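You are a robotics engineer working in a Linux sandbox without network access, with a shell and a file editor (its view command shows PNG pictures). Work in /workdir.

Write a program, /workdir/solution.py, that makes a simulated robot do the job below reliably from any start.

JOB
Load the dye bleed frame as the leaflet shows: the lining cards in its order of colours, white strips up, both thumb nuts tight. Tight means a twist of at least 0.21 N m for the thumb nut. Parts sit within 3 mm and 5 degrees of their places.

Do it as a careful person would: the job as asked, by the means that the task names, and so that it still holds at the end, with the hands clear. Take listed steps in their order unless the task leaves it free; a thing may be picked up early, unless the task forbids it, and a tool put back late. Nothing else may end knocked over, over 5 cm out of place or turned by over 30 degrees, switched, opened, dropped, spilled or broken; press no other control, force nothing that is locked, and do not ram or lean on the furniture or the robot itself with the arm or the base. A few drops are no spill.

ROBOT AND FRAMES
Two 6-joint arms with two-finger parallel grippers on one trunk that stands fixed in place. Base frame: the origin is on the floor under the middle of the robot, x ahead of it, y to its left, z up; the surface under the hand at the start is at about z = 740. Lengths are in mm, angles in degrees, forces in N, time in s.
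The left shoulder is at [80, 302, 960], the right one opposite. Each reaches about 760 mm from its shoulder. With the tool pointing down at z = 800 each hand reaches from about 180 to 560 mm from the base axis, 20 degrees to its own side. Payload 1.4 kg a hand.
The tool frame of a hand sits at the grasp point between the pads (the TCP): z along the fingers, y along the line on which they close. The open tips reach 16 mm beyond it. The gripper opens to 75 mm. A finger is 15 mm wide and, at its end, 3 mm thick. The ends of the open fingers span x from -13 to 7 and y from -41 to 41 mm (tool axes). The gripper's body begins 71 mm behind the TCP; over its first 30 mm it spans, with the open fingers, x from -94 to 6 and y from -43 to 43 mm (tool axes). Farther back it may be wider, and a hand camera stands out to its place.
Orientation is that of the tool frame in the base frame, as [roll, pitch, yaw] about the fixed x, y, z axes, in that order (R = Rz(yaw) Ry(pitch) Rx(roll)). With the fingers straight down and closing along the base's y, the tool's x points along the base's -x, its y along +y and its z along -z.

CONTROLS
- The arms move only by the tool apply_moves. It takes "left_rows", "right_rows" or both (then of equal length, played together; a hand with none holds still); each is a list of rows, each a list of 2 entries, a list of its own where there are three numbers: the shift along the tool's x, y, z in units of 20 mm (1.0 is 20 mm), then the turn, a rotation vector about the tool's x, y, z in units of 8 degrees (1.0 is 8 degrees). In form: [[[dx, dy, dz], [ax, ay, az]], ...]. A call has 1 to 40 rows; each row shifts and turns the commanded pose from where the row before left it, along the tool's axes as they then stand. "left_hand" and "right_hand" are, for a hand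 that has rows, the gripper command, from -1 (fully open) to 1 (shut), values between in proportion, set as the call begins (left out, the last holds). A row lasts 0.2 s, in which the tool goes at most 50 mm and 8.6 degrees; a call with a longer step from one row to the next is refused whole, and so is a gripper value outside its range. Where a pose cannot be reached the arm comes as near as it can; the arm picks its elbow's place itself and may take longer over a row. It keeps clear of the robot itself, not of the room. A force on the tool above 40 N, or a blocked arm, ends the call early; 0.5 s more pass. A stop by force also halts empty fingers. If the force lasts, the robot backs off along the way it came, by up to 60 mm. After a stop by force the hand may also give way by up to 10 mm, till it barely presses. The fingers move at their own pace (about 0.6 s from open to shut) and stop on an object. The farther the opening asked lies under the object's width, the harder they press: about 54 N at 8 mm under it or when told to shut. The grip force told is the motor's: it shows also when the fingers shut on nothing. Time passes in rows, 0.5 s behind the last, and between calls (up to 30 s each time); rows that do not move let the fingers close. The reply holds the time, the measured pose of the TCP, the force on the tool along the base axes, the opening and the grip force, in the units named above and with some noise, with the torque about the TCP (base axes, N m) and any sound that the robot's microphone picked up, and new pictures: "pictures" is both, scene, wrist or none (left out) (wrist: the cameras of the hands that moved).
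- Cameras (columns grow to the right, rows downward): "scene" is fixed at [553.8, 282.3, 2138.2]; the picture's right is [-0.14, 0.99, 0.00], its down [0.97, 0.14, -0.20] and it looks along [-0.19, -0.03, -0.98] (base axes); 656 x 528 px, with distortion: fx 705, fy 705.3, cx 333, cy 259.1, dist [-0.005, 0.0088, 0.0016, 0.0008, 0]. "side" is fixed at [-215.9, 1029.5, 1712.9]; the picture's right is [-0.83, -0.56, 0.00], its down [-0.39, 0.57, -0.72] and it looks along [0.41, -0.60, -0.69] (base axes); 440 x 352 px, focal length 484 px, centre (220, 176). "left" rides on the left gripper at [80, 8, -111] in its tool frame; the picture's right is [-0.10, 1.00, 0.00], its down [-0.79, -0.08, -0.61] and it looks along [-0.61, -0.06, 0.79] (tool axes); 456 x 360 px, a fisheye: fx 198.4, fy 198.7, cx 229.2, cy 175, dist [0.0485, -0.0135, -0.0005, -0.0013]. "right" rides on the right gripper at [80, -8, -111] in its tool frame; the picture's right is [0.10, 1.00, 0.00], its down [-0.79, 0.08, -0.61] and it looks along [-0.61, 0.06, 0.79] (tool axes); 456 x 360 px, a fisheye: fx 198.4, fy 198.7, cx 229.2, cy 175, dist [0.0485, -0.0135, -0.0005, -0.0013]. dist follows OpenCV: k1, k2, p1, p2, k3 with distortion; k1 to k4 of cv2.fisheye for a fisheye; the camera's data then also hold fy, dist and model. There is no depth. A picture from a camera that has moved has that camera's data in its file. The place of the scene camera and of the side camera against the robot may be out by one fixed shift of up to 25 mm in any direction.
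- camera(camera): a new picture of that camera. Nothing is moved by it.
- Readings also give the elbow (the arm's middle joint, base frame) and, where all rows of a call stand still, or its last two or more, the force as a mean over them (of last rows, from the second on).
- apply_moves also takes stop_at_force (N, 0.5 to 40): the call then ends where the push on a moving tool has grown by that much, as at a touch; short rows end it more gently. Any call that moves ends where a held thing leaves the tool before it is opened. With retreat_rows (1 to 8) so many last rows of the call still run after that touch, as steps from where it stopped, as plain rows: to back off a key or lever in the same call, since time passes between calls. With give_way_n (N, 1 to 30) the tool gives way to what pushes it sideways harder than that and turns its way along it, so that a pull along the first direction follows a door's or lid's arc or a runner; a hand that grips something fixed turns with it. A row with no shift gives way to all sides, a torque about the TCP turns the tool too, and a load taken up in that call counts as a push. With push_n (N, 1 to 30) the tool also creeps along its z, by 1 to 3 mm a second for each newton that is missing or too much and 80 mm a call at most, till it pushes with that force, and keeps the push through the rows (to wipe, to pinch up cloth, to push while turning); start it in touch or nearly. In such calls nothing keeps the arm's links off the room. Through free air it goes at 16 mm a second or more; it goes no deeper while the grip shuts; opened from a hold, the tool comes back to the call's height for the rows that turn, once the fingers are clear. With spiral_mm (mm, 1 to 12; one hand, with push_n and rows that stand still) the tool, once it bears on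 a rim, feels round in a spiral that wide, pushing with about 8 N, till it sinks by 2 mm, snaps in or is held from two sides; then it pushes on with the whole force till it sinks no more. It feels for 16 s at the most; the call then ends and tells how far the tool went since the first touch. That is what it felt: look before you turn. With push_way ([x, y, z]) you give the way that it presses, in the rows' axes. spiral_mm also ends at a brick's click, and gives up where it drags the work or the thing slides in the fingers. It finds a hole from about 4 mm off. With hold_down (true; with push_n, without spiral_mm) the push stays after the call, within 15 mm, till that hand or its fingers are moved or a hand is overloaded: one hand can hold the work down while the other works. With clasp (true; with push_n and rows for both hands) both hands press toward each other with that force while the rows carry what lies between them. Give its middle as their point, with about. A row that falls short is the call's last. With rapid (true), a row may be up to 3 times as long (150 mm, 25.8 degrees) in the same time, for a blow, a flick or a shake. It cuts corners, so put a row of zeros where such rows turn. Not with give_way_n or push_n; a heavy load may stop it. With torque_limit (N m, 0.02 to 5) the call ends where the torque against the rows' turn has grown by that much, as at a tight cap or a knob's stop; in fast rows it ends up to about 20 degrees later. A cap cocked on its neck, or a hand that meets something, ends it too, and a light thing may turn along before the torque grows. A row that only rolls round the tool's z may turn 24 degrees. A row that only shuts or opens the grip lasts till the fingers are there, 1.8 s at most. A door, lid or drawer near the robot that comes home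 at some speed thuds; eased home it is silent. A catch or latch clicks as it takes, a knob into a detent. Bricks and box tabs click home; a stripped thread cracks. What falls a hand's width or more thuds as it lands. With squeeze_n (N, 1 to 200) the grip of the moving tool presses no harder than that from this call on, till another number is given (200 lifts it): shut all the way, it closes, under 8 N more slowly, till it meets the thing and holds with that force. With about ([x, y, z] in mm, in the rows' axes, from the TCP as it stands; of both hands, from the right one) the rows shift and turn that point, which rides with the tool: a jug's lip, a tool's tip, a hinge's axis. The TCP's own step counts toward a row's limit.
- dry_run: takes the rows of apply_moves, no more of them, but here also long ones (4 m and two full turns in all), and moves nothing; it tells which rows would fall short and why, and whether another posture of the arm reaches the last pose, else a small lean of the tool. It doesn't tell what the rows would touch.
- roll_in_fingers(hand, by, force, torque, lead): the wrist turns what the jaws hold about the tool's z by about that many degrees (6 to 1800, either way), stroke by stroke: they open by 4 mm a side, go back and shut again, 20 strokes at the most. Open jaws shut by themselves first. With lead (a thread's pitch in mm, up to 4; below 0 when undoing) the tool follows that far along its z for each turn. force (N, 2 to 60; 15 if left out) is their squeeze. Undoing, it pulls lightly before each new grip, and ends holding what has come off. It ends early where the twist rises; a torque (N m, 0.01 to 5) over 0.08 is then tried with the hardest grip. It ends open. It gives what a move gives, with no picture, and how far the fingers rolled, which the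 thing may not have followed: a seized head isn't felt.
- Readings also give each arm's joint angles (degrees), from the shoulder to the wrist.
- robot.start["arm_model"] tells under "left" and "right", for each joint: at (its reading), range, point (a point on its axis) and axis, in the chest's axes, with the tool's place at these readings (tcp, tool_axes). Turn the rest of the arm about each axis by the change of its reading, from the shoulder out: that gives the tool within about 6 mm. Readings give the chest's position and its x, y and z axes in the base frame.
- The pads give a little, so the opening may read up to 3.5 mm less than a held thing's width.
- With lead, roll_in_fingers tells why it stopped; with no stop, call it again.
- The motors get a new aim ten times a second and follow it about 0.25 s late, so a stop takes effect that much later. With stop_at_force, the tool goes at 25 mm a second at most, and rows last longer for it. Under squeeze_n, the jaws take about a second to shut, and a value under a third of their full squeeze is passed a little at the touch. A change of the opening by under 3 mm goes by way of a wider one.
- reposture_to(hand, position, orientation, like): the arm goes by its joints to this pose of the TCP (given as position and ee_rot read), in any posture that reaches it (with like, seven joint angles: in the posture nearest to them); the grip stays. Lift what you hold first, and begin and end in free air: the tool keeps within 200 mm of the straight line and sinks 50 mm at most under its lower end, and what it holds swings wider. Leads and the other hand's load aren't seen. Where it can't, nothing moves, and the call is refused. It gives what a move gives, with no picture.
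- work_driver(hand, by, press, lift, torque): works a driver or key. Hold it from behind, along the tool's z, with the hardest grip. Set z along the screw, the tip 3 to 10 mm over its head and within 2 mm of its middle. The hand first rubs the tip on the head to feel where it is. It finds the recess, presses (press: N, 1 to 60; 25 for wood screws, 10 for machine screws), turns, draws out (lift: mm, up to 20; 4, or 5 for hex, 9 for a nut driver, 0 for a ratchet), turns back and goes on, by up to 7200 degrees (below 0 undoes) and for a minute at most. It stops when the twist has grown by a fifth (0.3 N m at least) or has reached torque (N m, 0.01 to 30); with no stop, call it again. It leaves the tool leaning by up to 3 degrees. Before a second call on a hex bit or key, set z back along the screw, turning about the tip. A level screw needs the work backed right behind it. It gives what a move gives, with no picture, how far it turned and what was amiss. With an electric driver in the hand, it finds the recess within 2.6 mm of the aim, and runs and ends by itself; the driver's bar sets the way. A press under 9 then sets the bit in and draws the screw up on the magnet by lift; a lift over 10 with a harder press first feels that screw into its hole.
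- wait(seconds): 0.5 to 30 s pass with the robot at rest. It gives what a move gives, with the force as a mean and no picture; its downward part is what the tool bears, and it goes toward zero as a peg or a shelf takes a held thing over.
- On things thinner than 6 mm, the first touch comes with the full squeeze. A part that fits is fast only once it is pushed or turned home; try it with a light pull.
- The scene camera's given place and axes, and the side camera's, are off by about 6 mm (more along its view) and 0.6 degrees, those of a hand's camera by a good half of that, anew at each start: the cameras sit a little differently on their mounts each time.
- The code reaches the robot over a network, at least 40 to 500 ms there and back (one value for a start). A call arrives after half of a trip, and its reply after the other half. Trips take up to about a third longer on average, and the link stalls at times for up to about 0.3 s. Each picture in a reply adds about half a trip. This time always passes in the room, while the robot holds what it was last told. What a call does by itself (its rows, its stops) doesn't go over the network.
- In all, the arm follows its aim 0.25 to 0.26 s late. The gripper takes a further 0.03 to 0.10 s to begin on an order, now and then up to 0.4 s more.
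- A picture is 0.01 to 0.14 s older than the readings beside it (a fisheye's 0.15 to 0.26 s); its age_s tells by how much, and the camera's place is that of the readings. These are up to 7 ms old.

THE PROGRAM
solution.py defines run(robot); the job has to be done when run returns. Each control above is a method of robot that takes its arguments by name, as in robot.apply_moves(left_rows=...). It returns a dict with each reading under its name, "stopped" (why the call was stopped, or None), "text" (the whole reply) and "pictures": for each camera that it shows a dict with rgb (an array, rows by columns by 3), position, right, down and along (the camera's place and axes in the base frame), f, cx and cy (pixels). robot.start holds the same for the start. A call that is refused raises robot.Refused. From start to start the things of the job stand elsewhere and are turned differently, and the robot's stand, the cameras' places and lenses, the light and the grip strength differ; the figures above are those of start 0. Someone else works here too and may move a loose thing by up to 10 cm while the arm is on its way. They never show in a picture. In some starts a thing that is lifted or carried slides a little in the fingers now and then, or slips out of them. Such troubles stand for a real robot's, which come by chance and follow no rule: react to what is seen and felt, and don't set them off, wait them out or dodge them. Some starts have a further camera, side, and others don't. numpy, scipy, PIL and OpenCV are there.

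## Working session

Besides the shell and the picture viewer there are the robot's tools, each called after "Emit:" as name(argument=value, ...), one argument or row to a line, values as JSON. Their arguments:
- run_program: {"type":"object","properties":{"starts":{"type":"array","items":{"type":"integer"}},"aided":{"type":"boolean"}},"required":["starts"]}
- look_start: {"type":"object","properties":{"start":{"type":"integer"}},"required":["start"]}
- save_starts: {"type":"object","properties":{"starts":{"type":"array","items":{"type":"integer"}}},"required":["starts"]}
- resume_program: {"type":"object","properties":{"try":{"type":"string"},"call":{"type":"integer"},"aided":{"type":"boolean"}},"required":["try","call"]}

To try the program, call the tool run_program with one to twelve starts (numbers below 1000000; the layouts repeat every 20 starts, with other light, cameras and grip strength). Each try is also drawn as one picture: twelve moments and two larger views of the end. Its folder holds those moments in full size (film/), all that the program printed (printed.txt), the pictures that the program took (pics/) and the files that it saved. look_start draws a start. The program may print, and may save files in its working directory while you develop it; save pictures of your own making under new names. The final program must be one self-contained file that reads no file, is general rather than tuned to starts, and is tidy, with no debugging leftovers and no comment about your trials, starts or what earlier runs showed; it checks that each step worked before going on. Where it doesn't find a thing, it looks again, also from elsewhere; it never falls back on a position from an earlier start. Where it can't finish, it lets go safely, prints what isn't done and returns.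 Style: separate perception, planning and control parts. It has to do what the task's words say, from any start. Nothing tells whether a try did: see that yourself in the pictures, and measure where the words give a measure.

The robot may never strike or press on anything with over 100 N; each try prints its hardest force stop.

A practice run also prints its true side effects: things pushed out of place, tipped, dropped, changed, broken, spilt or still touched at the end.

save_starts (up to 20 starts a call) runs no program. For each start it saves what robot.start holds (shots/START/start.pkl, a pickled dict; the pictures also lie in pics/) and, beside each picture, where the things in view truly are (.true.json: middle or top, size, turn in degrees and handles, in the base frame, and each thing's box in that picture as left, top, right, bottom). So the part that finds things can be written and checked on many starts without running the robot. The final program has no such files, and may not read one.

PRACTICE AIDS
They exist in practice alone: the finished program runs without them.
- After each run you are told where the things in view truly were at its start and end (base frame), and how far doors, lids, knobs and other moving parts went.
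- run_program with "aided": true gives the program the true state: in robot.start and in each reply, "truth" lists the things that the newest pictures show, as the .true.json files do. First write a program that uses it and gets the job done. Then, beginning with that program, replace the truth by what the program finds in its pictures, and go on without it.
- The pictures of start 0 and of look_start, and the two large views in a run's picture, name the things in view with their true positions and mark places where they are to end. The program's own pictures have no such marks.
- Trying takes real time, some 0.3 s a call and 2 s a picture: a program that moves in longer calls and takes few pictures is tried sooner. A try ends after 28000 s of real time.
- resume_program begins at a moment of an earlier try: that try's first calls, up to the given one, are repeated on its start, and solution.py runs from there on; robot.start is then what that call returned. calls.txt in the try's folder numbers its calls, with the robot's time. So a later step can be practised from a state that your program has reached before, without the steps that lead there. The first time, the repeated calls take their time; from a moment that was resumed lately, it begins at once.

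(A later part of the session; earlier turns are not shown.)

```bash
cd /workdir && cat src/60_control.py
```

```text
# ======================================================================================
# Control: one arm, moved in true bench coordinates in spite of its joints' friction.
# ======================================================================================

ROW_SHIFT, ROW_TURN, MOST_ROWS = 20.0, 8.0, 40
STILL = [[0.0, 0.0, 0.0], [0.0, 0.0, 0.0]]
JOINT_SCATTER = np.array([0.07, 0.17, 0.22, 0.17, 0.12, 0.10])
JOINT_SETS = [np.array(moving) for moving in itertools.product([False, True], repeat=6) if any(moving)]


class Arm:
    """Keeps track of the commanded pose and learns how far each joint trails its command.
    `load` is the part in the fingers, with its pose in the tool frame."""

    def __init__(self, robot, side):
        self.robot, self.side = robot, side
        self.calibration = Calibration(side)
        self.lead_up = np.array([0.21, 0.66, 0.40, 0.22, 0.24, 0.25])
        self.lead_down = np.array([-0.21, -0.90, -0.58, -0.36, -0.24, -0.25])
        self.read(robot.start)
        self.aim, self.aim_known = forward(side, self.joints), True
        self.load = None

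    def read(self, reply):
        side = self.side
        pose = shift(*reply[side + "_position"])
        pose[:3, :3] = Rotation.from_euler("xyz", reply[side + "_ee_rot"], degrees=True).as_matrix()
        self.reply, self.joints = reply, inverse(side, pose)
        self.opening = reply[side + "_grip_width"]
        self.force = np.array(reply[side + "_contact_force"], float)
        self.moment = np.array(reply[side + "_moment"], float)

    @property
    def pose(self):
        return self.calibration.tool(self.joints)

    @property
    def load_shape(self):
        return self.load.kind.solids, self.pose @ self.load.pose

    def spheres(self):
        hand = hand_spheres(3 * round(self.opening / 3))
        return np.vstack([hand, moved_spheres(self.load.pose, part_spheres(self.load.kind))]) if self.load else hand

    def holds(self, kind):
        return -5 < self.opening - kind.width < 3

    def twist(self):
        """The torque against a clockwise turn about the vertical, from its part about the tool's z."""
        along = self.pose[:3, 2]
        return self.moment @ along / along[2]

    def look(self):
        self.play([STILL], pictures="wrist")
        picture, mount = self.reply["pictures"][self.side], self.calibration.mount
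        return View(picture, self.pose @ mount, hand_mask(picture, mount, self.opening))

    def rows_to(self, joints):
        """Rows that take the commanded pose to these joint angles, rounded as the robot rounds."""
        goal, rows = forward(self.side, joints.clip(JOINT_LOW + 0.3, JOINT_HIGH - 0.3)), []
        step = as_step(inv(self.aim) @ goal)
        for left in range(int(max(norm(step[:3]) / 48, norm(step[3:]) / 8.3)) + 1, 0, -1):
            step = as_step(inv(self.aim) @ goal) / left
            step = np.r_[step[:3].round(1), step[3:].round(2)]
            self.aim = self.aim @ motion(step)
            rows.append([(step[:3] / ROW_SHIFT).tolist(), (step[3:] / ROW_TURN).tolist()])
        return rows

    def play(self, rows, **options):
        for first in range(0, len(rows), MOST_ROWS):
            self.read(self.robot.apply_moves(**{self.side + "_rows": rows[first:first + MOST_ROWS]}, **options))
            if self.reply["stopped"]:
                self.aim, self.aim_known = forward(self.side, self.joints), False
                raise Trouble(f"the {self.side} arm was stopped: {self.reply['stopped']}")

    def take_aim(self):
        """After a stop, makes the commanded pose known again. The hand must be in free air."""
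        self.aim, self.aim_known = forward(self.side, self.joints + self.lead(0)), True
        self.read(self.robot.reposture_to(
            hand=self.side, position=self.aim[:3, 3].tolist(),
            orientation=Rotation.from_matrix(self.aim[:3, :3]).as_euler("xyz", degrees=True).tolist()))

    def lead(self, way):
        """By how much the command must lead joints that move up (1), down (-1) or stay (0)."""
        return (self.lead_up + self.lead_down) / 2 + way * (self.lead_up - self.lead_down) / 2

    def learn_lead(self, way):
        surprise = (inverse(self.side, self.aim) - self.joints - self.lead(way)).clip(-0.4, 0.4)
        surprise *= 0.12 * np.abs(way)
        self.lead_up += surprise * np.where(way > 0, 1.0, 0.4)
        self.lead_down += surprise * np.where(way < 0, 1.0, 0.4)

    def follow(self, path, in_touch=False):
        """Moves through joint angles, one row each."""
        rows, trailing, start = [], self.joints, self.joints
        for joints in path:
            trailing = trailing.clip(joints - 0.12, joints + 0.12)
            way = (joints - trailing) / 0.12
            rows += self.rows_to(joints + self.lead(way))
        self.play(rows)
        if self.aim_known and not in_touch:
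            self.learn_lead(np.sign(way) * (way * (joints - start) > 1.5))

    def glide(self, goal, stride=8.0, in_touch=False):
        """Moves the tool straight to a pose, by `stride` mm a row."""
        self.follow([self.calibration.joints(pose) for pose in straight(self.pose, goal, stride)], in_touch)

    def rise(self, height, stride=8.0):
        self.follow(np.linspace(self.joints, raised(self, self.joints, height), int(height / stride) + 2)[1:], True)

    def miss(self, goal, point):
        """What is left of the way to a pose: the shift of a point of the tool, and the turn."""
        return np.r_[apply(goal, point) - apply(self.pose, point), as_step(goal @ inv(self.pose))[3:]]

    def effects(self, point):
        return joint_effects(self.side, self.joints + self.calibration.offsets, apply(self.pose, point))

    def aiming_miss(self, goal, point, hover):
        """The miss that would be left if the shoulder alone lowered the point to the pose, and
        the joints' effects on it. Its third entry is the miss of the height of hovering."""
        effects, along_dip = self.effects(point), np.eye(6)
        along_dip[:2, 2] = -effects[:2, 1] / effects[2, 1]
        return along_dip @ self.miss(goal, point) + [0, 0, hover, 0, 0, 0], along_dip @ effects

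    def settle(self, goal, point, tolerance, hover=0.0, tries=10):
        """Brings a point of the tool to where the pose has it, moving as few joints as will do."""
        for attempt in range(tries + 1):
            miss, effects = self.aiming_miss(goal, point, hover)
            if within(miss / tolerance / (1 + 0.05 * attempt)):
                return True
            if attempt < tries:
                step = steadiest_step(effects / np.reshape(tolerance, (6, 1)), miss / tolerance)
                self.nudge(step)
        return False

    def nudge(self, step):
        goal = self.joints + step + self.lead(np.sign(step))
        self.play(self.rows_to((inverse(self.side, self.aim) + goal) / 2) + self.rows_to(goal))

    def dip(self, point, height):
        """Lowers a point of the tool to a height by the shoulder alone, which strays least."""
        step = np.zeros(6)
        step[1] = (BENCH + height - apply(self.pose, point)[2]) / self.effects(point)[2, 1]
        self.follow([self.joints + share * step for share in (0.25, 0.5, 0.75, 1.0)], in_touch=True)

    def stir(self, goal, radius):
        """Presses toward a pose while circling round it, first wider and then narrower."""
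        angles = np.radians(np.arange(45, 1441, 45))
        radii = radius * np.sin(angles / 8)
        self.follow([self.calibration.joints(shift(r * np.cos(angle), r * np.sin(angle)) @ goal)
                     for r, angle in zip(radii, angles)], in_touch=True)

    def open(self, opening):
        self.play([STILL] * 2, **{self.side + "_hand": float(np.clip(1 - 2 * opening / FULL_OPENING, -1, 1))})

    def shut(self, squeeze):
        self.play([STILL] * 9, squeeze_n=squeeze, **{self.side + "_hand": 1.0})


def straight(start, goal, stride):
    shifted, turned = goal[:3, 3] - start[:3, 3], as_step(goal @ inv(start))[3:]
    count = int(max(norm(shifted) / stride, norm(turned) / min(7.0, stride / 2))) + 1
    return [shift(*(start[:3, 3] + share * shifted)) @ turn(*(share * turned)) @ shift(*-start[:3, 3]) @ start
            for share in np.arange(1, count + 1) / count]


def within(miss):
    """Whether a miss, in units of its tolerances, is small enough."""
    return max(norm(miss[:2]), abs(miss[2]), norm(miss[3:5]), abs(miss[5])) < 1


def steadiest_step(effects, miss):
    """The joint step that leaves the least miss, counting the scatter of every joint it moves."""
    scatter = np.square(effects * JOINT_SCATTER).sum(axis=0)
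    best_cost, best = np.inf, None
    for moving in JOINT_SETS:
        step = np.zeros(6)
        used = effects[:, moving]
        step[moving] = np.linalg.solve(used.T @ used + 0.02 * np.eye(moving.sum()), used.T @ miss)
        cost = np.square(miss - effects @ step).sum() + scatter[moving].sum()
        if cost < best_cost:
            best_cost, best = cost, step
    return best
```

```bash
cd /workdir && cat src/10_geometry.py src/20_arm_model.py src/30_solids.py src/35_kit.py
```

```text
import copy
import functools
import itertools

import cv2
import numpy as np
from scipy.optimize import least_squares
from scipy.spatial.transform import Rotation

# ======================================================================================
# Geometry. A pose is a 4 x 4 matrix; lengths are in mm and angles in degrees.
# ======================================================================================

BENCH = 740.0
ORIGIN, UP = np.zeros(3), np.array([0.0, 0.0, 1.0])
inv = np.linalg.inv
norm = np.linalg.norm


def shift(x=0.0, y=0.0, z=0.0):
    pose = np.eye(4)
    pose[:3, 3] = x, y, z
    return pose


def turn(x=0.0, y=0.0, z=0.0):
    """The turn by a rotation vector."""
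    pose = np.eye(4)
    pose[:3, :3] = cv2.Rodrigues(np.radians([x, y, z]))[0]
    return pose


def motion(step, pivot=ORIGIN):
    """The pose for six numbers: the shift of the pivot and a rotation vector."""
    return shift(*(pivot + step[:3])) @ turn(*step[3:]) @ shift(*-pivot)


def as_step(pose, pivot=ORIGIN):
    return np.r_[apply(pose, pivot) - pivot, Rotation.from_matrix(pose[:3, :3]).as_rotvec(degrees=True)]


def lying(x, y, yaw=0.0, height=0.0):
    """The pose of a level thing at some height over the bench."""
    return shift(x, y, BENCH + height) @ turn(z=yaw)


def apply(pose, points):
    return np.asarray(points, float) @ pose[:3, :3].T + pose[:3, 3]


def yaw_of(pose):
    return np.degrees(np.arctan2(pose[1, 0], pose[0, 0]))


def tilt_of(pose):
    return np.degrees(np.arccos(np.clip(pose[2, 2], -1, 1)))


def height_of(pose):
    return pose[2, 3] - BENCH


def levelled(pose, height=None):
    return lying(pose[0, 3], pose[1, 3], yaw_of(pose), height_of(pose) if height is None else height)


def wrap(angle, period=360.0):
    return (angle + period / 2) % period - period / 2


def span(radius, step=1.0):
    return step * np.arange(-(radius // step), radius // step + 1)


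def unit(vector):
    return vector / (norm(vector, axis=-1, keepdims=True) + 1e-12)


def pointing(yaw=0.0, lean=0.0, side=0.0):
    """Fingers down, leant about their closing line away from the hand's camera, and tilted sideways."""
    return turn(z=yaw) @ turn(x=side) @ turn(y=-lean) @ np.diag([-1.0, 1.0, -1.0, 1.0])


# ======================================================================================
# The robot's build. The right arm is the mirror image of the left one.
# ======================================================================================

MIRROR = np.diag([1.0, -1.0, 1.0, 1.0])
JOINT_LOW = np.array([-148.0, -88.0, 2.0, -88.0, 2.0, -118.0])
JOINT_HIGH = np.array([173.0, 118.0, 175.0, 88.0, 178.0, 118.0])
SHOULDER = np.array([60.0, 300.0, 960.0])
SHOULDER_OFFSET, UPPER_ARM, FOREARM, FOREARM_BEND, WRIST_LINK = 20.0, 264.0, 252.24, 13.76, 74.0
WRIST_IN_TOOL = np.array([-44.0, 0.0, -166.3])
HAND_AXES = turn(y=90)
FULL_OPENING = 75.0

# A finger's outline as its camera sees it: x, distance outside the pad, z (tool axes).
FINGER_OUTLINE = np.array([[8.86, 19.85, -49.0], [8.49, 6.32, -15.58], [7.48, 2.15, 12.81],
                           [6.67, -0.46, 12.98], [-4.8, -0.39, 13.37], [-21.52, -0.28, -7.0],
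                           [-42.71, 1.36, -30.0]])
FINGER_ROOT = np.array([[-70.0, 2.0, -50.0], [-40.0, 0.0, -75.0], [9.0, 25.0, -75.0]])


def mirrored(side, pose):
    return pose if side == "left" else MIRROR @ pose @ MIRROR


def camera_mount(side):
    """The hand camera's nominal pose in the tool frame."""
    mount = shift(80.5, 7.9, -111.5) @ turn(-28.44, -31.39, 91.77)
    return mount if side == "left" else MIRROR @ mount @ np.diag([-1.0, 1.0, 1.0, 1.0])


def forward(side, joints):
    """The tool's pose for six joint angles."""
    pan, lift, elbow, pitch, swing, roll = joints
    pose = (shift(*SHOULDER) @ turn(z=-pan) @ shift(x=SHOULDER_OFFSET) @ turn(y=lift)
            @ shift(z=UPPER_ARM) @ turn(y=elbow - FOREARM_BEND) @ shift(z=FOREARM)
            @ turn(y=pitch + FOREARM_BEND - 90) @ shift(x=WRIST_LINK) @ turn(z=swing - 90)
            @ turn(x=-roll) @ HAND_AXES @ shift(*-WRIST_IN_TOOL))
    return mirrored(side, pose)


def inverse(side, pose):
    """The joint angles for a tool pose; beyond reach, those of the stretched arm."""
    pose = mirrored(side, pose)
    wrist = apply(pose, WRIST_IN_TOOL) - SHOULDER
    azimuth = np.degrees(np.arctan2(wrist[1], wrist[0]))
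    in_plane = turn(z=-azimuth) @ pose
    along = in_plane[:3, 2]
    swing = np.degrees(np.arcsin(np.clip(along[1], -1, 1)))
    dip = np.arctan2(-along[2], along[0])
    rest = turn(z=-swing) @ turn(y=-np.degrees(dip)) @ in_plane @ HAND_AXES.T
    roll = -np.degrees(np.arctan2(rest[2, 1], rest[1, 1]))
    out = np.hypot(wrist[0], wrist[1]) - SHOULDER_OFFSET - WRIST_LINK * np.cos(dip)
    up = wrist[2] + WRIST_LINK * np.sin(dip)
    bend = np.arccos(np.clip((out ** 2 + up ** 2 - UPPER_ARM ** 2 - FOREARM ** 2)
                             / (2 * UPPER_ARM * FOREARM), -1, 1))
    lift = np.degrees(np.arctan2(out, up)
                      - np.arctan2(FOREARM * np.sin(bend), UPPER_ARM + FOREARM * np.cos(bend)))
    elbow = np.degrees(bend) + FOREARM_BEND
    return np.array([-azimuth, lift, elbow, np.degrees(dip) - lift - elbow + 90, swing + 90, roll])


def joint_margin(joints):
    """How far the arm is from its joints' stops and from being stretched out (degrees)."""
    stretch = (joints[2] - FOREARM_BEND - 14.0) / 2
    return min(stretch, np.min(joints - JOINT_LOW), np.min(JOINT_HIGH - joints))


def joint_effects(side, joints, point):
    """Shift of a point that rides with the tool, and the tool's turn, per degree of each joint."""
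    pose = forward(side, joints)
    columns = []
    for step in 0.01 * np.eye(6):
        change = forward(side, joints + step) @ inv(pose)
        columns.append(np.r_[apply(change, point) - point, as_step(change)[3:]] / 0.01)
    return np.array(columns).T


# ======================================================================================
# Solids, of which the things of the kit are modelled. An outline is a list of rows
# (point, direction, tone); seen from the eye, the solid lies to the left of the direction,
# and the tone tells whether it is lighter (1) or darker (-1) than what is beside it.
# ======================================================================================

EDGE_SPACING = 2.0


def line(start, end, tone, trim=1.5):
    length = norm(end - start)
    along = np.linspace(trim, length - trim, max(2, int(length / EDGE_SPACING)))[:, None]
    direction = (end - start) / length
    return np.hstack([start + along * direction, np.tile(np.r_[direction, tone], (len(along), 1))])


def circle(x, y, z, radius, tone):
    angle = np.linspace(0, 2 * np.pi, max(18, int(2 * np.pi * radius / EDGE_SPACING)), endpoint=False)
    cos, sin, one = np.cos(angle), np.sin(angle), np.ones_like(angle)
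    return np.column_stack([x + radius * cos, y + radius * sin, z * one, -sin, cos, 0 * one, tone * one])


def reversed_outline(outline):
    return outline * [1, 1, 1, -1, -1, -1, 1]


NO_OUTLINE = np.zeros((0, 7))


class Block:
    """A box. Of its edges, "top" traces the upper rim, "all" also the silhouette below it."""

    def __init__(self, length, width, bottom, top, x=0.0, y=0.0, traced="top", tone=0, tint=None):
        self.low = np.array([x - length / 2, y - width / 2, bottom])
        self.high = np.array([x + length / 2, y + width / 2, top])
        self.top, self.traced, self.tone, self.tint = top, traced, tone, tint
        self.reach = np.hypot(abs(x) + length / 2, abs(y) + width / 2)
        self.planes = np.vstack([np.c_[np.eye(3), self.high], np.c_[-np.eye(3), -self.low]])

    def covers(self, points):
        return np.all((points[..., :2] >= self.low[:2]) & (points[..., :2] <= self.high[:2]), axis=-1)

    def corners(self):
        return np.array(list(itertools.product(*zip(self.low, self.high))))

    def outline(self, eye):
        if not self.traced:
            return NO_OUTLINE
        (x0, y0, z0), (x1, y1, z1) = self.low, self.high
        rim = np.array([[x1, y0, z1], [x1, y1, z1], [x0, y1, z1], [x0, y0, z1]])
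        facing = [eye[0] > x1, eye[1] > y1, eye[0] < x0, eye[1] < y0]
        drop = (z1 - z0) * UP
        edges = []
        for start, end, side_shows in zip(rim, np.roll(rim, -1, axis=0), facing):
            edges.append(line(start, end, 0 if side_shows else self.tone))
            if side_shows and self.traced == "all":
                edges.append(line(start - drop, end - drop, self.tone))
        return np.vstack(edges)


class Mark:
    """A circle on a face: the mouth of a hole or the rim of a bush."""

    planes = None

    def __init__(self, radius, top, x=0.0, y=0.0, tone=-1, tint=None):
        self.radius, self.top, self.centre = radius, top, np.array([x, y])
        self.tone, self.tint, self.reach = tone, tint, np.hypot(x, y) + radius

    def covers(self, points):
        return norm(points[..., :2] - self.centre, axis=-1) <= self.radius

    def corners(self):
        return circle(*self.centre, self.top, self.radius, 0)[:, :3]

    def outline(self, eye):
        return circle(*self.centre, self.top, self.radius, self.tone)


class Rod(Mark):
    """An upright cylinder. Its "sides" and its rims at "top" and "bottom" can be traced."""

    def __init__(self, radius, bottom, top, x=0.0, y=0.0, traced=("sides",), tone=0, tint=None, chamfer=0.0):
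        super().__init__(radius, top, x, y, tone, tint)
        self.bottom, self.traced, self.chamfer = bottom, traced, chamfer
        angle = np.radians(np.arange(0, 360, 30))
        normals = np.c_[np.cos(angle), np.sin(angle)]
        self.planes = np.vstack([np.c_[normals, 0 * angle, normals @ self.centre + radius * np.cos(np.pi / 12)],
                                 [0, 0, 1, top - chamfer], [0, 0, -1, -bottom - chamfer]])

    def corners(self):
        rim = super().corners()
        return np.vstack([rim, rim - (self.top - self.bottom) * UP])

    def outline(self, eye):
        edges = [NO_OUTLINE]
        to_eye = eye[:2] - self.centre
        distance = max(norm(to_eye), self.radius + 1e-3)
        low, high = self.bottom + self.chamfer, self.top - self.chamfer
        if "sides" in self.traced:
            inward = self.radius / distance
            across = np.array([-to_eye[1], to_eye[0]]) * np.sqrt(1 - inward ** 2)
            for sign, start, end in ((1, low, high), (-1, high, low)):
                foot = self.centre + (to_eye * inward + sign * across) * inward
                edges.append(line(np.r_[foot, start], np.r_[foot, end], self.tone))
        for name, z in (("top", high), ("bottom", low)):
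            if name in self.traced:
                rim = circle(*self.centre, z, self.radius, self.tone)
                near = (rim[:, :2] - self.centre) @ to_eye > self.radius ** 2
                if name == "top":
                    rim[near, 6] = 0
                    edges.append(rim[~near] if self.chamfer else rim)
                else:
                    edges.append(rim[near])
        return np.vstack(edges)


def hides(solid, eye, points, margin):
    """Which points the solid, grown by the margin, hides from the eye (all in its frame)."""
    if solid.planes is None:
        return np.zeros(len(points), bool)
    normals, limits = solid.planes[:, :3], solid.planes[:, 3] + margin
    rate = (points - eye) @ normals.T
    crossing = (limits - normals @ eye) / np.where(np.abs(rate) < 1e-9, 1e-9, rate)
    enter = np.where(rate <= -1e-9, crossing, 0.0).max(axis=1)
    leave = np.where(rate > -1e-9, crossing, 1.0).min(axis=1)
    return enter < np.minimum(leave, 1.0)


# ======================================================================================
# The kit. A part's frame lies in the middle of its underside, x along its length.
# ======================================================================================


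class Kind:
    """A kind of thing: its solids, the height of its upper face, its width, and the turn after
    which it looks the same (0 for round things)."""

    def __init__(self, name, solids, face, width, period=180):
        self.name, self.solids, self.face, self.width, self.period = name, solids, face, width, period
        self.is_round = period == 0


HOLES = [(27.0, 35.0), (27.0, -35.0), (-27.0, 35.0), (-27.0, -35.0)]
STUDS = [(43.0, 0.0), (-43.0, 0.0)]
DECK, HOLE_FLOOR, PIN_TOP, STUD_TOP, TRAY_FLOOR, RAIL_TOP = 18.0, 4.0, 64.0, 86.0, 4.0, 12.0

BASE = Kind("base", [Block(129.6, 95.7, 0, DECK, tint="filled")] + [Mark(5.4, DECK, *hole) for hole in HOLES]
            + [Block(14, 70, 0, DECK - 1, end, traced=None, tint="plain") for end in (-52, 52)]
            + [Rod(4, DECK, STUD_TOP, *stud) for stud in STUDS], DECK, 96)
PIN = Kind("pin", [Rod(5, 0, 60, traced=("sides", "top", "bottom"), chamfer=1.5)], 60, 10, 0)
PLATE = Kind("plate", [Block(76, 58, 0, 6, traced="all", tone=1, tint="pale")], 6, 58)
CARDS = {colour: Kind(colour + " card", [Block(75, 57, 0, 3, traced="all", tint=colour),
                                         Block(19, 57, 3, 3, tone=1, tint="plain")], 3, 57)
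         for colour in ("red", "green", "yellow", "purple")}
TOP_PLATE = Kind("top plate", [Block(116, 56, 0, 8, traced="all", tone=-1, tint="dark")]
                 + [Mark(4.7, 8, *stud, tone=0) for stud in STUDS], 8, 56)
WASHER = Kind("washer", [Rod(12, 0, 3, traced=("top", "bottom"), tint="yellow"), Mark(4.5, 3, tone=0)], 3, 24, 0)
NUT = Kind("thumb nut", [Rod(14, 5, 16, traced=("sides", "top", "bottom"), tone=-1, tint="dark"),
                         Rod(9, 0, 5, traced=(), tone=-1), Mark(6.9, 16, tone=1, tint="yellow"), Mark(4.3, 16)],
           16, 28, 0)
LOOSE_PARTS = {**dict.fromkeys(CARDS.values(), 1), TOP_PLATE: 1, PLATE: 5, NUT: 2, WASHER: 2}

TRAY_ROWS = (-100.0, 0.0, 100.0)
RAILS = [row + side for row in TRAY_ROWS for side in (-16.0, 16.0)]
RAIL = Kind("rail", [Block(20, 5.6, 0, RAIL_TOP - TRAY_FLOOR)], RAIL_TOP - TRAY_FLOOR, 5.6)
TRAY = Kind("tray", [Block(210, 270, 0, TRAY_FLOOR, tint="filled")]
            + [Block(189, 5.6, TRAY_FLOOR, RAIL_TOP, 0, rail) for rail in RAILS], TRAY_FLOOR, 210)
PIN_SOCKETS = [(x, 21.5) for x in (-66.0, -22.0, 22.0, 66.0)]
WASHER_STANDS = [(-30.0, -25.0), (30.0, -25.0)]
PIN_TRAY = Kind("pin tray", [Block(228, 83, 0, TRAY_FLOOR, tint="filled"), Block(168, 26, TRAY_FLOOR, 18, 0, 21.5)]
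                + [Rod(9, TRAY_FLOOR, RAIL_TOP, *stand, traced=(), tint="yellow") for stand in WASHER_STANDS],
                TRAY_FLOOR, 83, 360)
LEAFLET_HEIGHT, LEAFLET_SLOPE, LEAFLET_ROW = 303.0, 60.0, 88.0
LEAFLET = Kind("leaflet", [Block(LEAFLET_HEIGHT, 425, -20, 0)], 0, 425, 360)
```

```bash
cd /workdir && cat src/40_edges.py src/42_spotting.py src/45_calibration.py
```

```text
# ======================================================================================
# Perception: pictures, and the fitting of outlines to their edges.
# ======================================================================================

EDGE_NOISE = 0.45
FAINTEST_EDGE = 0.03
LEAST_SUPPORT = 0.55


class View:
    """A picture with its camera's pose. `blind` marks the pixels that show the hand."""

    def __init__(self, picture, pose, blind=None):
        self.picture, self.pose = picture, pose
        self.rgb = picture["rgb"]
        self.light = cv2.GaussianBlur((self.rgb.astype(np.float32) / 255) ** 2.2, (0, 0), 0.6)
        self.blind = np.zeros(self.rgb.shape[:2], bool) if blind is None else blind

    def tints(self):
        return tint_shares(self)

    def project(self, points):
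        return project(self.picture, apply(inv(self.pose), points))

    def shows(self, pixels):
        rows, columns = self.blind.shape
        u, v = np.moveaxis(np.round(pixels).astype(int), -1, 0)
        inside = (u >= 3) & (u < columns - 3) & (v >= 3) & (v < rows - 3)
        return inside & ~self.blind[np.clip(v, 0, rows - 1), np.clip(u, 0, columns - 1)]

    def without(self, shapes):
        """The same view, blind to what the given (solids, pose) pairs hide."""
        view, mask = copy.copy(self), self.blind.astype(np.uint8)
        for solids, pose in shapes:
            for solid in solids:
                pixels = self.project(apply(pose, solid.corners()))
                cv2.fillConvexPoly(mask, cv2.convexHull(np.round(pixels).astype(np.int32)), 1)
        view.blind = mask > 0
        return view

    def within(self, corners):
        """The same view, blind to what lies outside the convex hull of some points."""
        view, mask = copy.copy(self), np.zeros(self.blind.shape, np.uint8)
        cv2.fillConvexPoly(mask, cv2.convexHull(np.round(self.project(corners)).astype(np.int32)), 1)
        view.blind = self.blind | (cv2.dilate(mask, np.ones((7, 7), np.uint8)) == 0)
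        return view

    def contrast(self, pixels, normals, offsets, tones):
        """The change of light across edges, sampled along their normals at the given offsets."""
        across = np.r_[offsets - 0.5, offsets + 0.5]
        values = sample(self.light, pixels[:, None] + across[None, :, None] * normals[:, None])
        inner, outer = np.split(values, 2, axis=1)
        size = norm(inner - outer, axis=2)
        right_way = (inner - outer).sum(axis=2) * tones[:, None] >= 0
        return size * right_way, np.sqrt((inner + outer).mean(axis=2).clip(0) + 0.04)

    def edges(self, pixels, normals, tones, radius):
        """Where edges lie along each normal, and how strong they are (0 where there is none)."""
        offsets = np.arange(-radius - 0.5, radius + 0.51, 0.25)
        size, level = self.contrast(pixels, normals, offsets, tones)
        before, here, after = size[:, :-4], size[:, 2:-2], size[:, 4:]
        peak = (here >= size[:, 1:-3]) & (here > size[:, 3:-1]) & (before > 0) & (after > 0)
        refined = 0.25 * (after - before) / np.maximum(2 * here - before - after, 1e-6)
        strength = here / level[:, 2:-2]
        return offsets[2:-2] + refined.clip(-0.3, 0.3), strength * (peak & (strength > FAINTEST_EDGE))


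def camera_pose(picture):
    return np.vstack([np.column_stack([picture[name] for name in ("right", "down", "along", "position")]), [0, 0, 0, 1]])


def project(picture, points):
    """Pixels of points that are given in the camera's axes."""
    x, y, z = np.moveaxis(points, -1, 0)
    k = picture.get("dist", np.zeros(5))
    if picture.get("model") == "fisheye":
        radius = np.hypot(x, y) + 1e-9
        angle = np.arctan2(radius, z)
        scale = angle * np.polyval([k[3], k[2], k[1], k[0], 1.0], angle ** 2) / radius
        x, y = x * scale, y * scale
    else:
        x, y = x / np.maximum(z, 1.0), y / np.maximum(z, 1.0)
        square = np.minimum(x * x + y * y, 2.0)
        scale = np.polyval([k[4], k[1], k[0], 1.0], square)
        x, y = (x * scale + 2 * k[2] * x * y + k[3] * (square + 2 * x * x),
                y * scale + k[2] * (square + 2 * y * y) + 2 * k[3] * x * y)
    return np.stack([picture["f"] * x + picture["cx"], picture.get("fy", picture["f"]) * y + picture["cy"]], -1)


def sample(image, pixels, interpolation=cv2.INTER_CUBIC):
    return cv2.remap(image, pixels.astype(np.float32), None, interpolation, borderMode=cv2.BORDER_REPLICATE)


def hand_mask(picture, mount, opening):
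    """The pixels of a hand camera's picture that show the hand itself, or nothing."""
    mask = np.zeros(picture["rgb"].shape[:2], np.uint8)
    finger = np.vstack([FINGER_OUTLINE, FINGER_ROOT]) + [0, opening / 2, 0]
    for sign in (1, -1):
        corners = project(picture, apply(inv(mount), finger * [1, sign, 1]))
        cv2.fillPoly(mask, [np.round(corners).astype(np.int32)], 1)
    mask[int(project(picture, apply(inv(mount), [0, 0, -52]))[1]):] = 1
    rows, columns = np.indices(mask.shape)
    mask[np.hypot(columns - picture["cx"], rows - picture["cy"]) > 1.1 * picture["f"]] = 1
    return cv2.dilate(mask, np.ones((7, 7), np.uint8)) > 0


def visible_outline(view, solids, pose, others=()):
    """The outline of the solids without what they, other (solids, pose) pairs or the hand hide."""
    eye = apply(inv(pose), view.pose[:3, 3])
    outline = np.vstack([solid.outline(eye) for solid in solids])
    outline = outline[view.shows(view.project(apply(pose, outline[:, :3])))]
    for group, place, margin in [(solids, pose, -0.3)] + [(*other, 1.2) for other in others]:
        into = inv(place) @ pose
        points, viewer = apply(into, outline[:, :3]), apply(into, eye)
        hidden = np.zeros(len(outline), bool)
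        for solid in group:
            hidden |= hides(solid, viewer, points, margin)
        outline = outline[~hidden]
    return outline


def in_picture(view, outline, pose):
    """Pixels of an outline, and the normals that point out of the solid."""
    pixels = view.project(apply(pose, outline[:, :3]))
    along = unit(view.project(apply(pose, outline[:, :3] + 0.1 * outline[:, 3:6])) - pixels)
    return pixels, np.c_[-along[:, 1], along[:, 0]]


def search(view, solids, pose, ranges, others=(), pivot=ORIGIN):
    """The pose, among all combinations of six ranges of steps, whose outline meets most edges."""
    outline = visible_outline(view, solids, pose, others)
    if len(outline) < 6:
        return pose
    outline = outline[::1 + len(outline) // 150]
    _, normals = in_picture(view, outline, pose)
    smooth = cv2.GaussianBlur(np.sqrt(view.light), (0, 0), 0.9)
    slopes = [cv2.Sobel(smooth, cv2.CV_32F, *order, scale=1 / 8) for order in ((1, 0), (0, 1))]
    shifts = np.array(list(itertools.product(*ranges[:3])), float)
    best_score, best = -np.inf, pose
    for turns in itertools.product(*ranges[3:]):
        turned = motion(np.r_[ORIGIN, turns], pivot)
        pixels = view.project(apply(pose, apply(turned, outline[:, :3])[None] + shifts[:, None]))
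        du, dv = (sample(slope, pixels, cv2.INTER_LINEAR) for slope in slopes)
        across = du * normals[:, :1] + dv * normals[:, 1:]
        along = du * normals[:, 1:] - dv * normals[:, :1]
        size = norm(across, axis=2) * (across.sum(axis=2) * outline[:, 6] <= 0)
        size = (size - norm(along, axis=2)).clip(0)
        scores = (size / (size + 0.04) * view.shows(pixels)).mean(axis=1)
        if scores.max() > best_score:
            best_score, best = scores.max(), pose @ shift(*shifts[scores.argmax()]) @ turned
    return best


class Fit:
    """A fitted pose, the share of the outline that has an edge, and the edges' information."""

    def __init__(self, pose, support=0.0, count=0, information=None):
        self.pose, self.support, self.count, self.information = pose, support, count, information


def fit(view, solids, pose, spread, others=(), expected=None, radii=(3.0, 2.0, 1.25, 1.25), pivot=ORIGIN):
    """Moves the outline onto the picture's edges; `spread` ties its six freedoms to `expected`."""
    expected = pose if expected is None else expected
    stiffness = np.diag(1 / np.square(np.asarray(spread, float)))
    for radius in radii:
        outline = visible_outline(view, solids, pose, others)
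        if len(outline) < 6:
            return Fit(pose)
        pixels, normals = in_picture(view, outline, pose)
        effects = np.column_stack([
            ((view.project(apply(pose @ motion(step, pivot), outline[:, :3])) - pixels) * normals).sum(axis=1)
            for step in 0.01 * np.eye(6)]) / 0.01
        offsets, strengths = view.edges(pixels, normals, outline[:, 6], radius)
        strayed, change, rows = as_step(inv(expected) @ pose, pivot), np.zeros(6), np.arange(len(outline))
        for scale in radius * np.array([0.7, 0.5, 0.35, 0.35]):
            misses = offsets - (effects @ change)[:, None]
            chosen = (np.sqrt(strengths) * np.exp(-(misses / radius) ** 2)).argmax(axis=1)
            miss, strength = misses[rows, chosen], strengths[rows, chosen]
            weights = strength / (strength + 0.04) / (1 + (miss / scale) ** 2) ** 2 / EDGE_NOISE ** 2
            information = effects.T @ (weights[:, None] * effects)
            change = np.linalg.solve(information + stiffness,
                                     effects.T @ (weights * offsets[rows, chosen]) - stiffness @ strayed)
        pose = pose @ motion(change, pivot)
    met = (strength > 0) & (np.abs(miss) < 0.7)
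    return Fit(pose, met.mean(), met.sum(), information)


class Fingers:
    """The outline of both fingers at some opening."""

    planes = None

    def __init__(self, opening):
        corners = FINGER_OUTLINE + [0, opening / 2, 0]
        one = np.vstack([line(start, end, -1, trim=0.8) for start, end in zip(corners[:-1], corners[1:])])
        self.edges = np.vstack([one, reversed_outline(one * [1, -1, 1, 1, -1, 1, 1])])

    def outline(self, eye):
        return self.edges


def measure_mount(picture, side, opening):
    """The hand camera's true pose in the tool frame, from where it sees the fingers."""
    view, fingers = View(picture, np.eye(4)), [Fingers(opening)]
    nominal = inv(camera_mount(side))
    start = search(view, fingers, nominal, [span(9), span(9), span(5, 5), [0], [0], [0]])
    found = fit(view, fingers, start, [4, 4, 4, 0.3, 0.3, 0.3], expected=nominal, radii=(5, 4, 3, 2, 1.25, 1.25))
    return inv(found.pose), found.support


# ======================================================================================
# Perception: spotting things by their colours, in a picture redrawn as seen from above.
# ======================================================================================

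# Each tint as log(red / green), log(blue / green) and log(brightness / the bench's).
PALETTE = [("bench", -0.75, 0.28, 0.0), ("bench", -0.42, 0.20, 0.2), ("bench", -0.85, 0.30, -0.4),
           ("tan", 0.02, -0.16, 0.25), ("tan", 0.04, -0.20, -0.1), ("tan", 0.05, -0.22, -0.4), ("tan", 0.28, -0.17, -0.4),
           ("pale", -0.03, -0.03, 0.45), ("pale", -0.06, 0.01, 0.0),
           ("dark", -0.05, 0.03, -0.8), ("dark", -0.45, 0.22, -0.8),
           ("yellow", 0.15, -0.58, 0.0), ("yellow", 0.12, -0.45, -0.5), ("yellow", 0.02, -0.33, 0.5),
           ("red", 0.62, 0.02, -0.55), ("green", -0.52, -0.36, -0.55), ("purple", 0.24, 0.48, -0.75)]
TINTS = sorted({entry[0] for entry in PALETTE})


def tint_shares(view):
    """For each tint, a one in the pixels whose colour is nearest to it. "filled" marks all that
    is not bare bench, "plain" what is pale or tan; "shade" is the logarithm of the brightness."""
    red, green, blue = np.moveaxis(cv2.GaussianBlur(view.rgb.astype(np.float32), (0, 0), 0.6) + 4, -1, 0)
    colour = np.log(np.dstack([red / green, blue / green, 0.3 * red + 0.59 * green + 0.11 * blue]))
    bench = colour[(blue > 1.5 * red) & (green > 1.2 * red) & (blue > 70)]
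    _, cast, brightness = np.median(bench, axis=0) - PALETTE[0][1:] if len(bench) > 500 else (0, 0, np.log(140))
    colour -= np.float32([0, np.clip(cast, -0.06, 0.06), brightness])
    nearest = np.argmin([norm((colour - entry[1:]) * [1, 1, 0.4], axis=2) for entry in PALETTE], axis=0)
    labels = np.array([TINTS.index(entry[0]) for entry in PALETTE])[nearest]
    shares = {tint: (labels == index).astype(np.float32) for index, tint in enumerate(TINTS)}
    return dict(shares, filled=1 - shares["bench"], plain=shares["pale"] + shares["tan"], shade=colour[..., 2])


class Chart:
    """A view's tints on a square grid that lies in the x-y plane of a pose."""

    def __init__(self, view, pose, half_size, cell):
        self.view, self.cell = view, cell
        self.points = apply(pose, grid(*half_size, cell))
        self.pixels = view.project(self.points)
        self.seen = view.shows(self.pixels)

    def share(self, tint):
        return sample(self.view.tints[tint], self.pixels, cv2.INTER_LINEAR) * self.seen

    def bench_outline(self):
        """The corners of the convex hull of what shows of the bench."""
        bare = cv2.morphologyEx((self.share("bench") > 0.5).astype(np.uint8), cv2.MORPH_OPEN, np.ones((7, 7)))
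        return cv2.convexHull(self.points[bare > 0, :2].astype(np.float32))[:, 0]


def grid(half_x, half_y, cell):
    x, y = span(half_x, cell), span(half_y, cell)
    return np.dstack(np.meshgrid(x, y, indexing="ij") + (np.zeros((len(x), len(y))),))


def depth_within(corners, points):
    """How far points lie inside a convex outline."""
    along = unit(np.roll(corners, -1, axis=0) - corners)
    inward = np.c_[-along[:, 1], along[:, 0]]
    return (points[..., :2] @ inward.T - (corners * inward).sum(axis=1)).min(axis=-1)


def stencils(solids, yaw, cell):
    """Weights for the mean over each tint of a thing, and for the mean over a band around it."""
    radius = max(solid.reach for solid in solids) + 5 * cell + 4
    points = apply(turn(z=-yaw), grid(radius, radius, cell))
    painted = np.full(points.shape[:2], "", object)
    for solid in solids:
        if solid.tint:
            painted[solid.covers(points)] = solid.tint
    distance = cv2.distanceTransform((painted == "").astype(np.uint8), cv2.DIST_L2, 3) * cell
    areas = {tint: painted == tint for tint in set(painted.ravel()) - {""}}
    areas["around"] = (distance > 1.5 * cell) & (distance < 3 * cell + 4)
    return {name: (area / area.sum()).astype(np.float32) for name, area in areas.items()}


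def spot(view, kind, centre, half_size, cell, count=1, allowed=None):
    """The best matches of a kind of thing that lies at the height of `centre`: (score, pose)."""
    chart, body = Chart(view, shift(*centre[:2], centre[2] + kind.face), half_size, cell), kind.solids[0]
    shares = {solid.tint: chart.share(solid.tint) for solid in kind.solids if solid.tint}
    shade = chart.share("shade").clip(-1.0, 0.6)
    best, best_yaw = np.zeros(shade.shape), np.zeros(shade.shape)
    for yaw in [0.0] if kind.is_round else np.arange(0.0, kind.period, 4.0):
        weights = stencils(kind.solids, yaw, cell)
        around = weights.pop("around")
        score = mean_by(shares[body.tint] + 0.6 * body.tone * shade, weights.pop(body.tint) - around)
        for tint, inside in weights.items():
            score *= 0.3 + 0.7 * np.sqrt(mean_by(shares[tint], inside).clip(0))
        best_yaw[score > best] = yaw
        best = np.maximum(best, score)
    if allowed is not None:
        best *= allowed(chart.points)
    found = []
    for _ in range(count):
        at = np.unravel_index(best.argmax(), best.shape)
        found.append((best[at], lying(*chart.points[at][:2], best_yaw[at], centre[2] - BENCH)))
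        best[norm(chart.points - chart.points[at], axis=2) < 0.9 * kind.width] = 0
    return found


def mean_by(image, weights):
    return cv2.filter2D(image, -1, weights, borderType=cv2.BORDER_CONSTANT)


# ======================================================================================
# Perception: the arm's own errors, from things of known shape that lie still on the bench.
# ======================================================================================

JOINT_PLAY = np.array([0.2, 0.1, 0.1, 0.15, 0.25, 0.15])


class Calibration:
    """By how much an arm's joint readings are off, and where its camera truly sits."""

    def __init__(self, side):
        self.side, self.done = side, False
        self.offsets, self.mount = np.zeros(6), camera_mount(side)
        self.mount_steps, self.sightings = [], []

    def tool(self, joints):
        return forward(self.side, joints + self.offsets)

    def joints(self, pose):
        return inverse(self.side, pose) - self.offsets

    def finger_mount(self):
        step = np.median(self.mount_steps, axis=0) if self.mount_steps else np.zeros(6)
        return camera_mount(self.side) @ motion(step)

    def see_fingers(self, picture, opening):
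        mount, support = measure_mount(picture, self.side, opening)
        if support > LEAST_SUPPORT:
            self.mount_steps.append(as_step(inv(camera_mount(self.side)) @ mount))
        if not self.sightings:
            self.mount = self.finger_mount()

    def add(self, thing, joints, view, found):
        """Notes a fit of a thing, weighted by its edges and by the play of the joints."""
        effects = joint_effects(self.side, joints + self.offsets, found.pose[:3, 3])
        effects = np.kron(np.eye(2), found.pose[:3, :3].T) @ effects * JOINT_PLAY
        covariance = (inv(found.information + 1e-3 * np.eye(6)) + effects @ effects.T
                      + np.diag([0.3, 0.3, 0.4, 0.1, 0.1, 0.1]) ** 2)
        self.sightings.append((thing, joints, inv(view.pose) @ found.pose, np.linalg.cholesky(inv(covariance)).T))

    def solve(self, expected, doubt):
        """Updates the errors, given the things' rough poses; gives their poses and the worst misfit."""
        spread = np.r_[[1.5] * 6, 0.25, 0.25, 0.3, 0.15, 0.15, 0.15, [doubt, doubt, doubt / 5] * len(expected)]
        by_fingers = self.finger_mount()

        def unpack(x):
            poses = {thing: pose @ shift(*step[:2]) @ turn(z=step[2])
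                     for (thing, pose), step in zip(expected.items(), x[12:].reshape(-1, 3))}
            return x[:6], turn(*x[9:12]) @ by_fingers @ shift(*x[6:9]), poses

        def misfits(x):
            offsets, mount, poses = unpack(x)
            return np.concatenate([x / spread] + [
                weight @ as_step(inv(forward(self.side, joints + offsets) @ mount @ seen) @ poses[thing])
                for thing, joints, seen, weight in self.sightings])

        result = least_squares(misfits, np.zeros(len(spread)), loss="soft_l1", f_scale=2.0, x_scale=spread, max_nfev=60)
        self.offsets, self.mount, poses = unpack(result.x)
        return poses, norm(result.fun[len(spread):].reshape(-1, 6), axis=1).max()


def camera_error(view, seen, known):
    """The change of a fixed camera's pose that takes things from where it saw them to where they are."""
    before, after = (np.vstack([apply(poses[thing], thing.kind.solids[0].corners()) for thing in known])
                     for poses in (seen, known))

    def misfits(step):
        pixels = project(view.picture, apply(inv(view.pose @ motion(step)), after))
        return np.r_[(pixels - view.project(before)).ravel() / 2, step / [15, 15, 15, 0.6, 0.6, 0.6]]

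    return motion(least_squares(misfits, np.zeros(6), loss="soft_l1").x)
```

```bash
cd /workdir && cat src/47_world.py
```

```text
# ======================================================================================
# Perception: what lies where on the bench, and what the leaflet says.
# ======================================================================================

BENCH_MIDDLE, BENCH_EXTENT = np.array([470.0, 0.0, BENCH]), (330, 900)
LEAST_MATCH = 0.2


class Trouble(Exception):
    """Something is not as it should be."""


def spot_leaflet(view):
    """The leaflet's pose, from its foot: a wide filled strip with bare bench before and beside it."""
    chart = Chart(view, shift(*BENCH_MIDDLE), (400, 900), 4)
    filled, seen, found = chart.share("filled"), chart.seen.astype(np.float32), []
    for yaw in span(12, 3):
        x, y, _ = np.moveaxis(apply(turn(z=-yaw), grid(100, 280, 4)), -1, 0)
        beyond = np.abs(y) - LEAFLET.width / 2
        areas = [(x > 0) & (x < 40) & (beyond < 0), (x < 0) & (x > -20) & (beyond < 0),
                 (x > 0) & (x < 24) & (beyond > 10) & (beyond < 40)]
        strip, front, flanks = (mean_by(filled, weights) / mean_by(seen, weights).clip(0.5)
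                                for weights in ((area / area.sum()).astype(np.float32) for area in areas))
        score = (strip - front - 0.5 * flanks) * (chart.points[..., 0] > 500)
        at = np.unravel_index(score.argmax(), score.shape)
        found.append((score[at], lying(*chart.points[at][:2], yaw)))
    return max(found, key=lambda match: match[0])[1] @ turn(y=-LEAFLET_SLOPE) @ shift(x=LEAFLET_HEIGHT / 2)


def read_leaflet(view, pose):
    """The cards' colours in the order of the leaflet's pictures, or None if it cannot be read."""
    chart = Chart(view, pose, (135, 205), 2)
    colour = np.log(sample(view.rgb, chart.pixels, cv2.INTER_LINEAR) + 8.0)
    hue = (colour[..., [0, 2]] - colour[..., [1]]).astype(np.float32)
    hue -= np.median(hue[chart.seen], axis=0) if chart.seen.any() else 0
    places = {}
    for name, red, blue, _ in PALETTE:
        if name in CARDS and name not in places:
            way = unit(np.array([red, blue]))
            purity = (hue @ way - 1.5 * np.abs(hue @ [-way[1], way[0]])).clip(0) * chart.seen
            patches = cv2.blur(purity, (15, 7))
            if patches.max() < 0.05:
                return None
            places[name] = apply(inv(pose), chart.points[np.unravel_index(patches.argmax(), patches.shape)])
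    if chart.seen[len(chart.seen) // 3:-10].mean() < 0.97:
        return None
    top = max(place[0] for place in places.values())
    return sorted(places, key=lambda name: (round((top - places[name][0]) / LEAFLET_ROW), -places[name][1]))


class Thing:
    def __init__(self, kind, pose):
        self.kind, self.pose = kind, pose

    @property
    def shape(self):
        return self.kind.solids, self.pose


class World:
    """The things on the bench, and the parts that are built in, with their poses on the base."""

    def __init__(self):
        self.outline = self.leaflet = self.base = None
        self.trays, self.loose, self.built = [], [], []
        self.full_sockets, self.drawn_trays = list(PIN_SOCKETS), []

    def frame(self):
        return [self.base.shape] + [(kind.solids, self.base.pose @ seat) for kind, seat in self.built]

    def shapes(self, but=None):
        if self.base is None:
            return []
        things = [self.leaflet] + self.trays + self.loose
        return self.frame()[but is self.base:] + [thing.shape for thing in things if thing is not but]

    def shapes_near(self, thing):
        return [shape for shape in self.shapes(thing) if norm((shape[1] - thing.pose)[:2, 3]) < 200]

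    def floor(self, points, shapes, below=np.inf):
        """The height of the highest of the shapes under each point."""
        heights = np.zeros(len(points))
        for solids, pose in shapes:
            local = apply(inv(pose), points)
            for solid in solids:
                if height_of(pose) + solid.top < below:
                    heights = np.maximum(heights, solid.covers(local) * (height_of(pose) + solid.top))
        return heights

    def lying_on(self, tray):
        return [thing for thing in self.loose if tray.kind.solids[0].covers(apply(inv(tray.pose), thing.pose[:3, 3]))]

    def drawable_tray(self, thing):
        """The tray with rails that a part lies on, unless it has been drawn nearer before."""
        for tray in self.trays:
            if (tray.kind is TRAY and thing in self.lying_on(tray)
                    and all(norm(tray.pose[:2, 3] - place) > 150 for place in self.drawn_trays)):
                return tray
        return None

    def take(self, thing):
        self.loose.remove(thing)
        for tray in self.trays if thing.kind is PIN else []:
            place = apply(inv(tray.pose), thing.pose[:3, 3])[:2]
            self.full_sockets = [socket for socket in self.full_sockets if norm(place - socket) > 15]

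    def on_bench(self, kind):
        return lambda points: depth_within(self.outline, points) > kind.width / 2 - 25

    def survey(self, view):
        """Finds everything anew in a picture of the whole bench."""
        self.outline = Chart(view, shift(*BENCH_MIDDLE), BENCH_EXTENT, 4).bench_outline()
        self.leaflet = Thing(LEAFLET, spot_leaflet(view))
        view = view.within(np.c_[self.outline, np.full(len(self.outline), BENCH)]).without([self.leaflet.shape])
        self.trays = self.spot(view, TRAY, 2, 4)
        self.trays += self.spot(view.without([tray.shape for tray in self.trays]), PIN_TRAY, 1, 3)
        found = self.spot(view.without([tray.shape for tray in self.trays]), BASE, 1, 3)
        if not found:
            raise Trouble("the base is not to be seen")
        self.base, = found
        view = view.without(self.frame())
        self.loose = []
        for kind, count in LOOSE_PARTS.items():
            count -= sum(built is kind for built, _ in self.built)
            parts = self.spot(view, kind, count, 1.5 if kind.is_round else 3, RAIL_TOP * (kind is not NUT))
            view = view.without([part.shape for part in parts])
            self.loose += [self.rested(part, view) for part in parts]
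        self.place_pins()

    def spot(self, view, kind, count, cell, height=0.0):
        """The likeliest things of a kind, judged by their colours and by their edges."""
        matches = []
        for score, pose in spot(view, kind, BENCH_MIDDLE + height * UP, BENCH_EXTENT, cell, count and count + 3,
                                self.on_bench(kind)):
            found = fit_level(view, kind, pose, 4, [], 0.1)
            matches.append((score * (0.2 + found.support), levelled(found.pose, height)))
        matches.sort(key=lambda match: -match[0])
        return [Thing(kind, pose) for score, pose in matches[:count] if score > LEAST_MATCH]

    def place_pins(self):
        self.loose = [thing for thing in self.loose if thing.kind is not PIN]
        for tray in self.trays:
            if tray.kind is PIN_TRAY:
                self.loose += [Thing(PIN, tray.pose @ shift(*socket, TRAY_FLOOR)) for socket in self.full_sockets]

    def support(self, kind, pose):
        """The height at which a part rests on the tray or bench beneath it."""
        feet = apply(pose, circle(0, 0, 0, 0.3 * kind.width, 0)[:, :3])
        return np.sort(self.floor(feet, [tray.shape for tray in self.trays]))[-len(feet) // 5]

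    def rested(self, thing, view):
        """Moves a part along the line of sight until it rests."""
        sight = thing.pose[:3, 3] - view.pose[:3, 3]
        thing.pose = shift(*sight * (self.support(thing.kind, thing.pose) - height_of(thing.pose)) / sight[2]) @ thing.pose
        return thing

    def move(self, thing, pose):
        """Gives a thing a new pose; a tray takes along what lies on it."""
        for rider in self.lying_on(thing) if thing in self.trays else []:
            rider.pose = pose @ inv(thing.pose) @ rider.pose
        thing.pose = pose

    def locate(self, view, thing, doubt, hidden_by=()):
        """The fit of a level thing, sought by its edges near its pose, then by its colours within `doubt`."""
        others = self.shapes_near(thing) + list(hidden_by)
        found = fit_level(view, thing.kind, thing.pose, min(doubt, 10.0), others)
        if doubt > 10 and found.support < 0.75 and thing.kind.solids[0].tint:
            second = fit_level(view, thing.kind, spot_near(view.without(hidden_by), thing, doubt), 7, others)
            found = max(found, second, key=lambda one: one.support)
        return found if found.support > LEAST_SUPPORT else None

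    def sight(self, view, thing, rough):
        """The fit of a big thing in all six freedoms; `rough` while the arm's errors are unknown."""
        kind, others = thing.kind, self.shapes_near(thing)
        start = spot_near(view, thing, 90 if rough else 25)
        steps = [span(16, 2), span(16, 2), span(14, 7)] if rough else [span(7.5, 1.5), span(7.5, 1.5), span(4, 4)]
        fits = []
        for yaw in np.arange(0, kind.period, 180):
            pose = search(view, kind.solids, start @ turn(z=yaw), steps + [[0], [0], span(4, 2)], others)
            riders = [(solids, pose @ inv(thing.pose) @ place) for solids, place in others]
            fits.append(fit(view, kind.solids, pose, [20, 20, 10, 4, 4, 10], riders, radii=(5, 4, 3, 2, 1.25, 1.25)))
        found = max(fits, key=lambda one: one.support)
        return found if found.support > LEAST_SUPPORT else None


def spot_near(view, thing, doubt):
    """The pose within `doubt` mm of a thing's own that matches its colours best."""
    kind, size = thing.kind, doubt + thing.kind.solids[0].reach + 25
    (_, pose), = spot(view, kind, thing.pose[:3, 3], (size, size), size / 70, 1,
                      lambda points: norm(points[..., :2] - thing.pose[:2, 3], axis=-1) < doubt)
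    back = yaw_of(thing.pose) - yaw_of(pose)
    return pose @ turn(z=back if kind.is_round else back - wrap(back, 180))


def fit_level(view, kind, pose, doubt, others, height_doubt=2.0):
    """The fit of a level thing whose place is known to within `doubt` mm."""
    steps, yaws = span(doubt, max(1.0, doubt / 10)), span(0 if kind.is_round else 4)
    start = search(view, kind.solids, pose, [steps, steps, [0], [0], [0], yaws], others)
    return fit(view, kind.solids, start, [6, 6, height_doubt, 0.5, 0.5, 0.01 if kind.is_round else 4], others)


def fit_seated(view, kind, seat, others):
    """The fit of a part at or somewhat above its seat."""
    start = search(view, kind.solids, seat, [span(1), span(1), np.arange(-3, 3.1, 0.5), [0], [0], [0]], others)
    return fit(view, kind.solids, start, [1, 1, 3, 2, 2, 0.01 if kind.is_round else 1.5], others)


def fit_held(view, kind, pose, others):
    """The fit of a part in the fingers, which may have slid, or swung about their closing line."""
    pivot = min(kind.face, HANDLING[kind].tips + 5) * UP
    spread = [1.5, 0.7, 1.5, 2, 4, 0.01 if kind.is_round else 1]
    found = fit(view, kind.solids, pose, spread, others, radii=(4, 3, 2, 1.25, 1.25), pivot=pivot)
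    if found.support < 0.8:
        start = search(view, kind.solids, pose, [span(9, 1.5), span(1.5, 1.5), span(7.5, 1.5), [0], span(30, 2), [0]],
                       others, pivot)
        second = fit(view, kind.solids, start, spread, others, pivot=pivot)
        if second.support > found.support + 0.08:
            found = second
    return found
```

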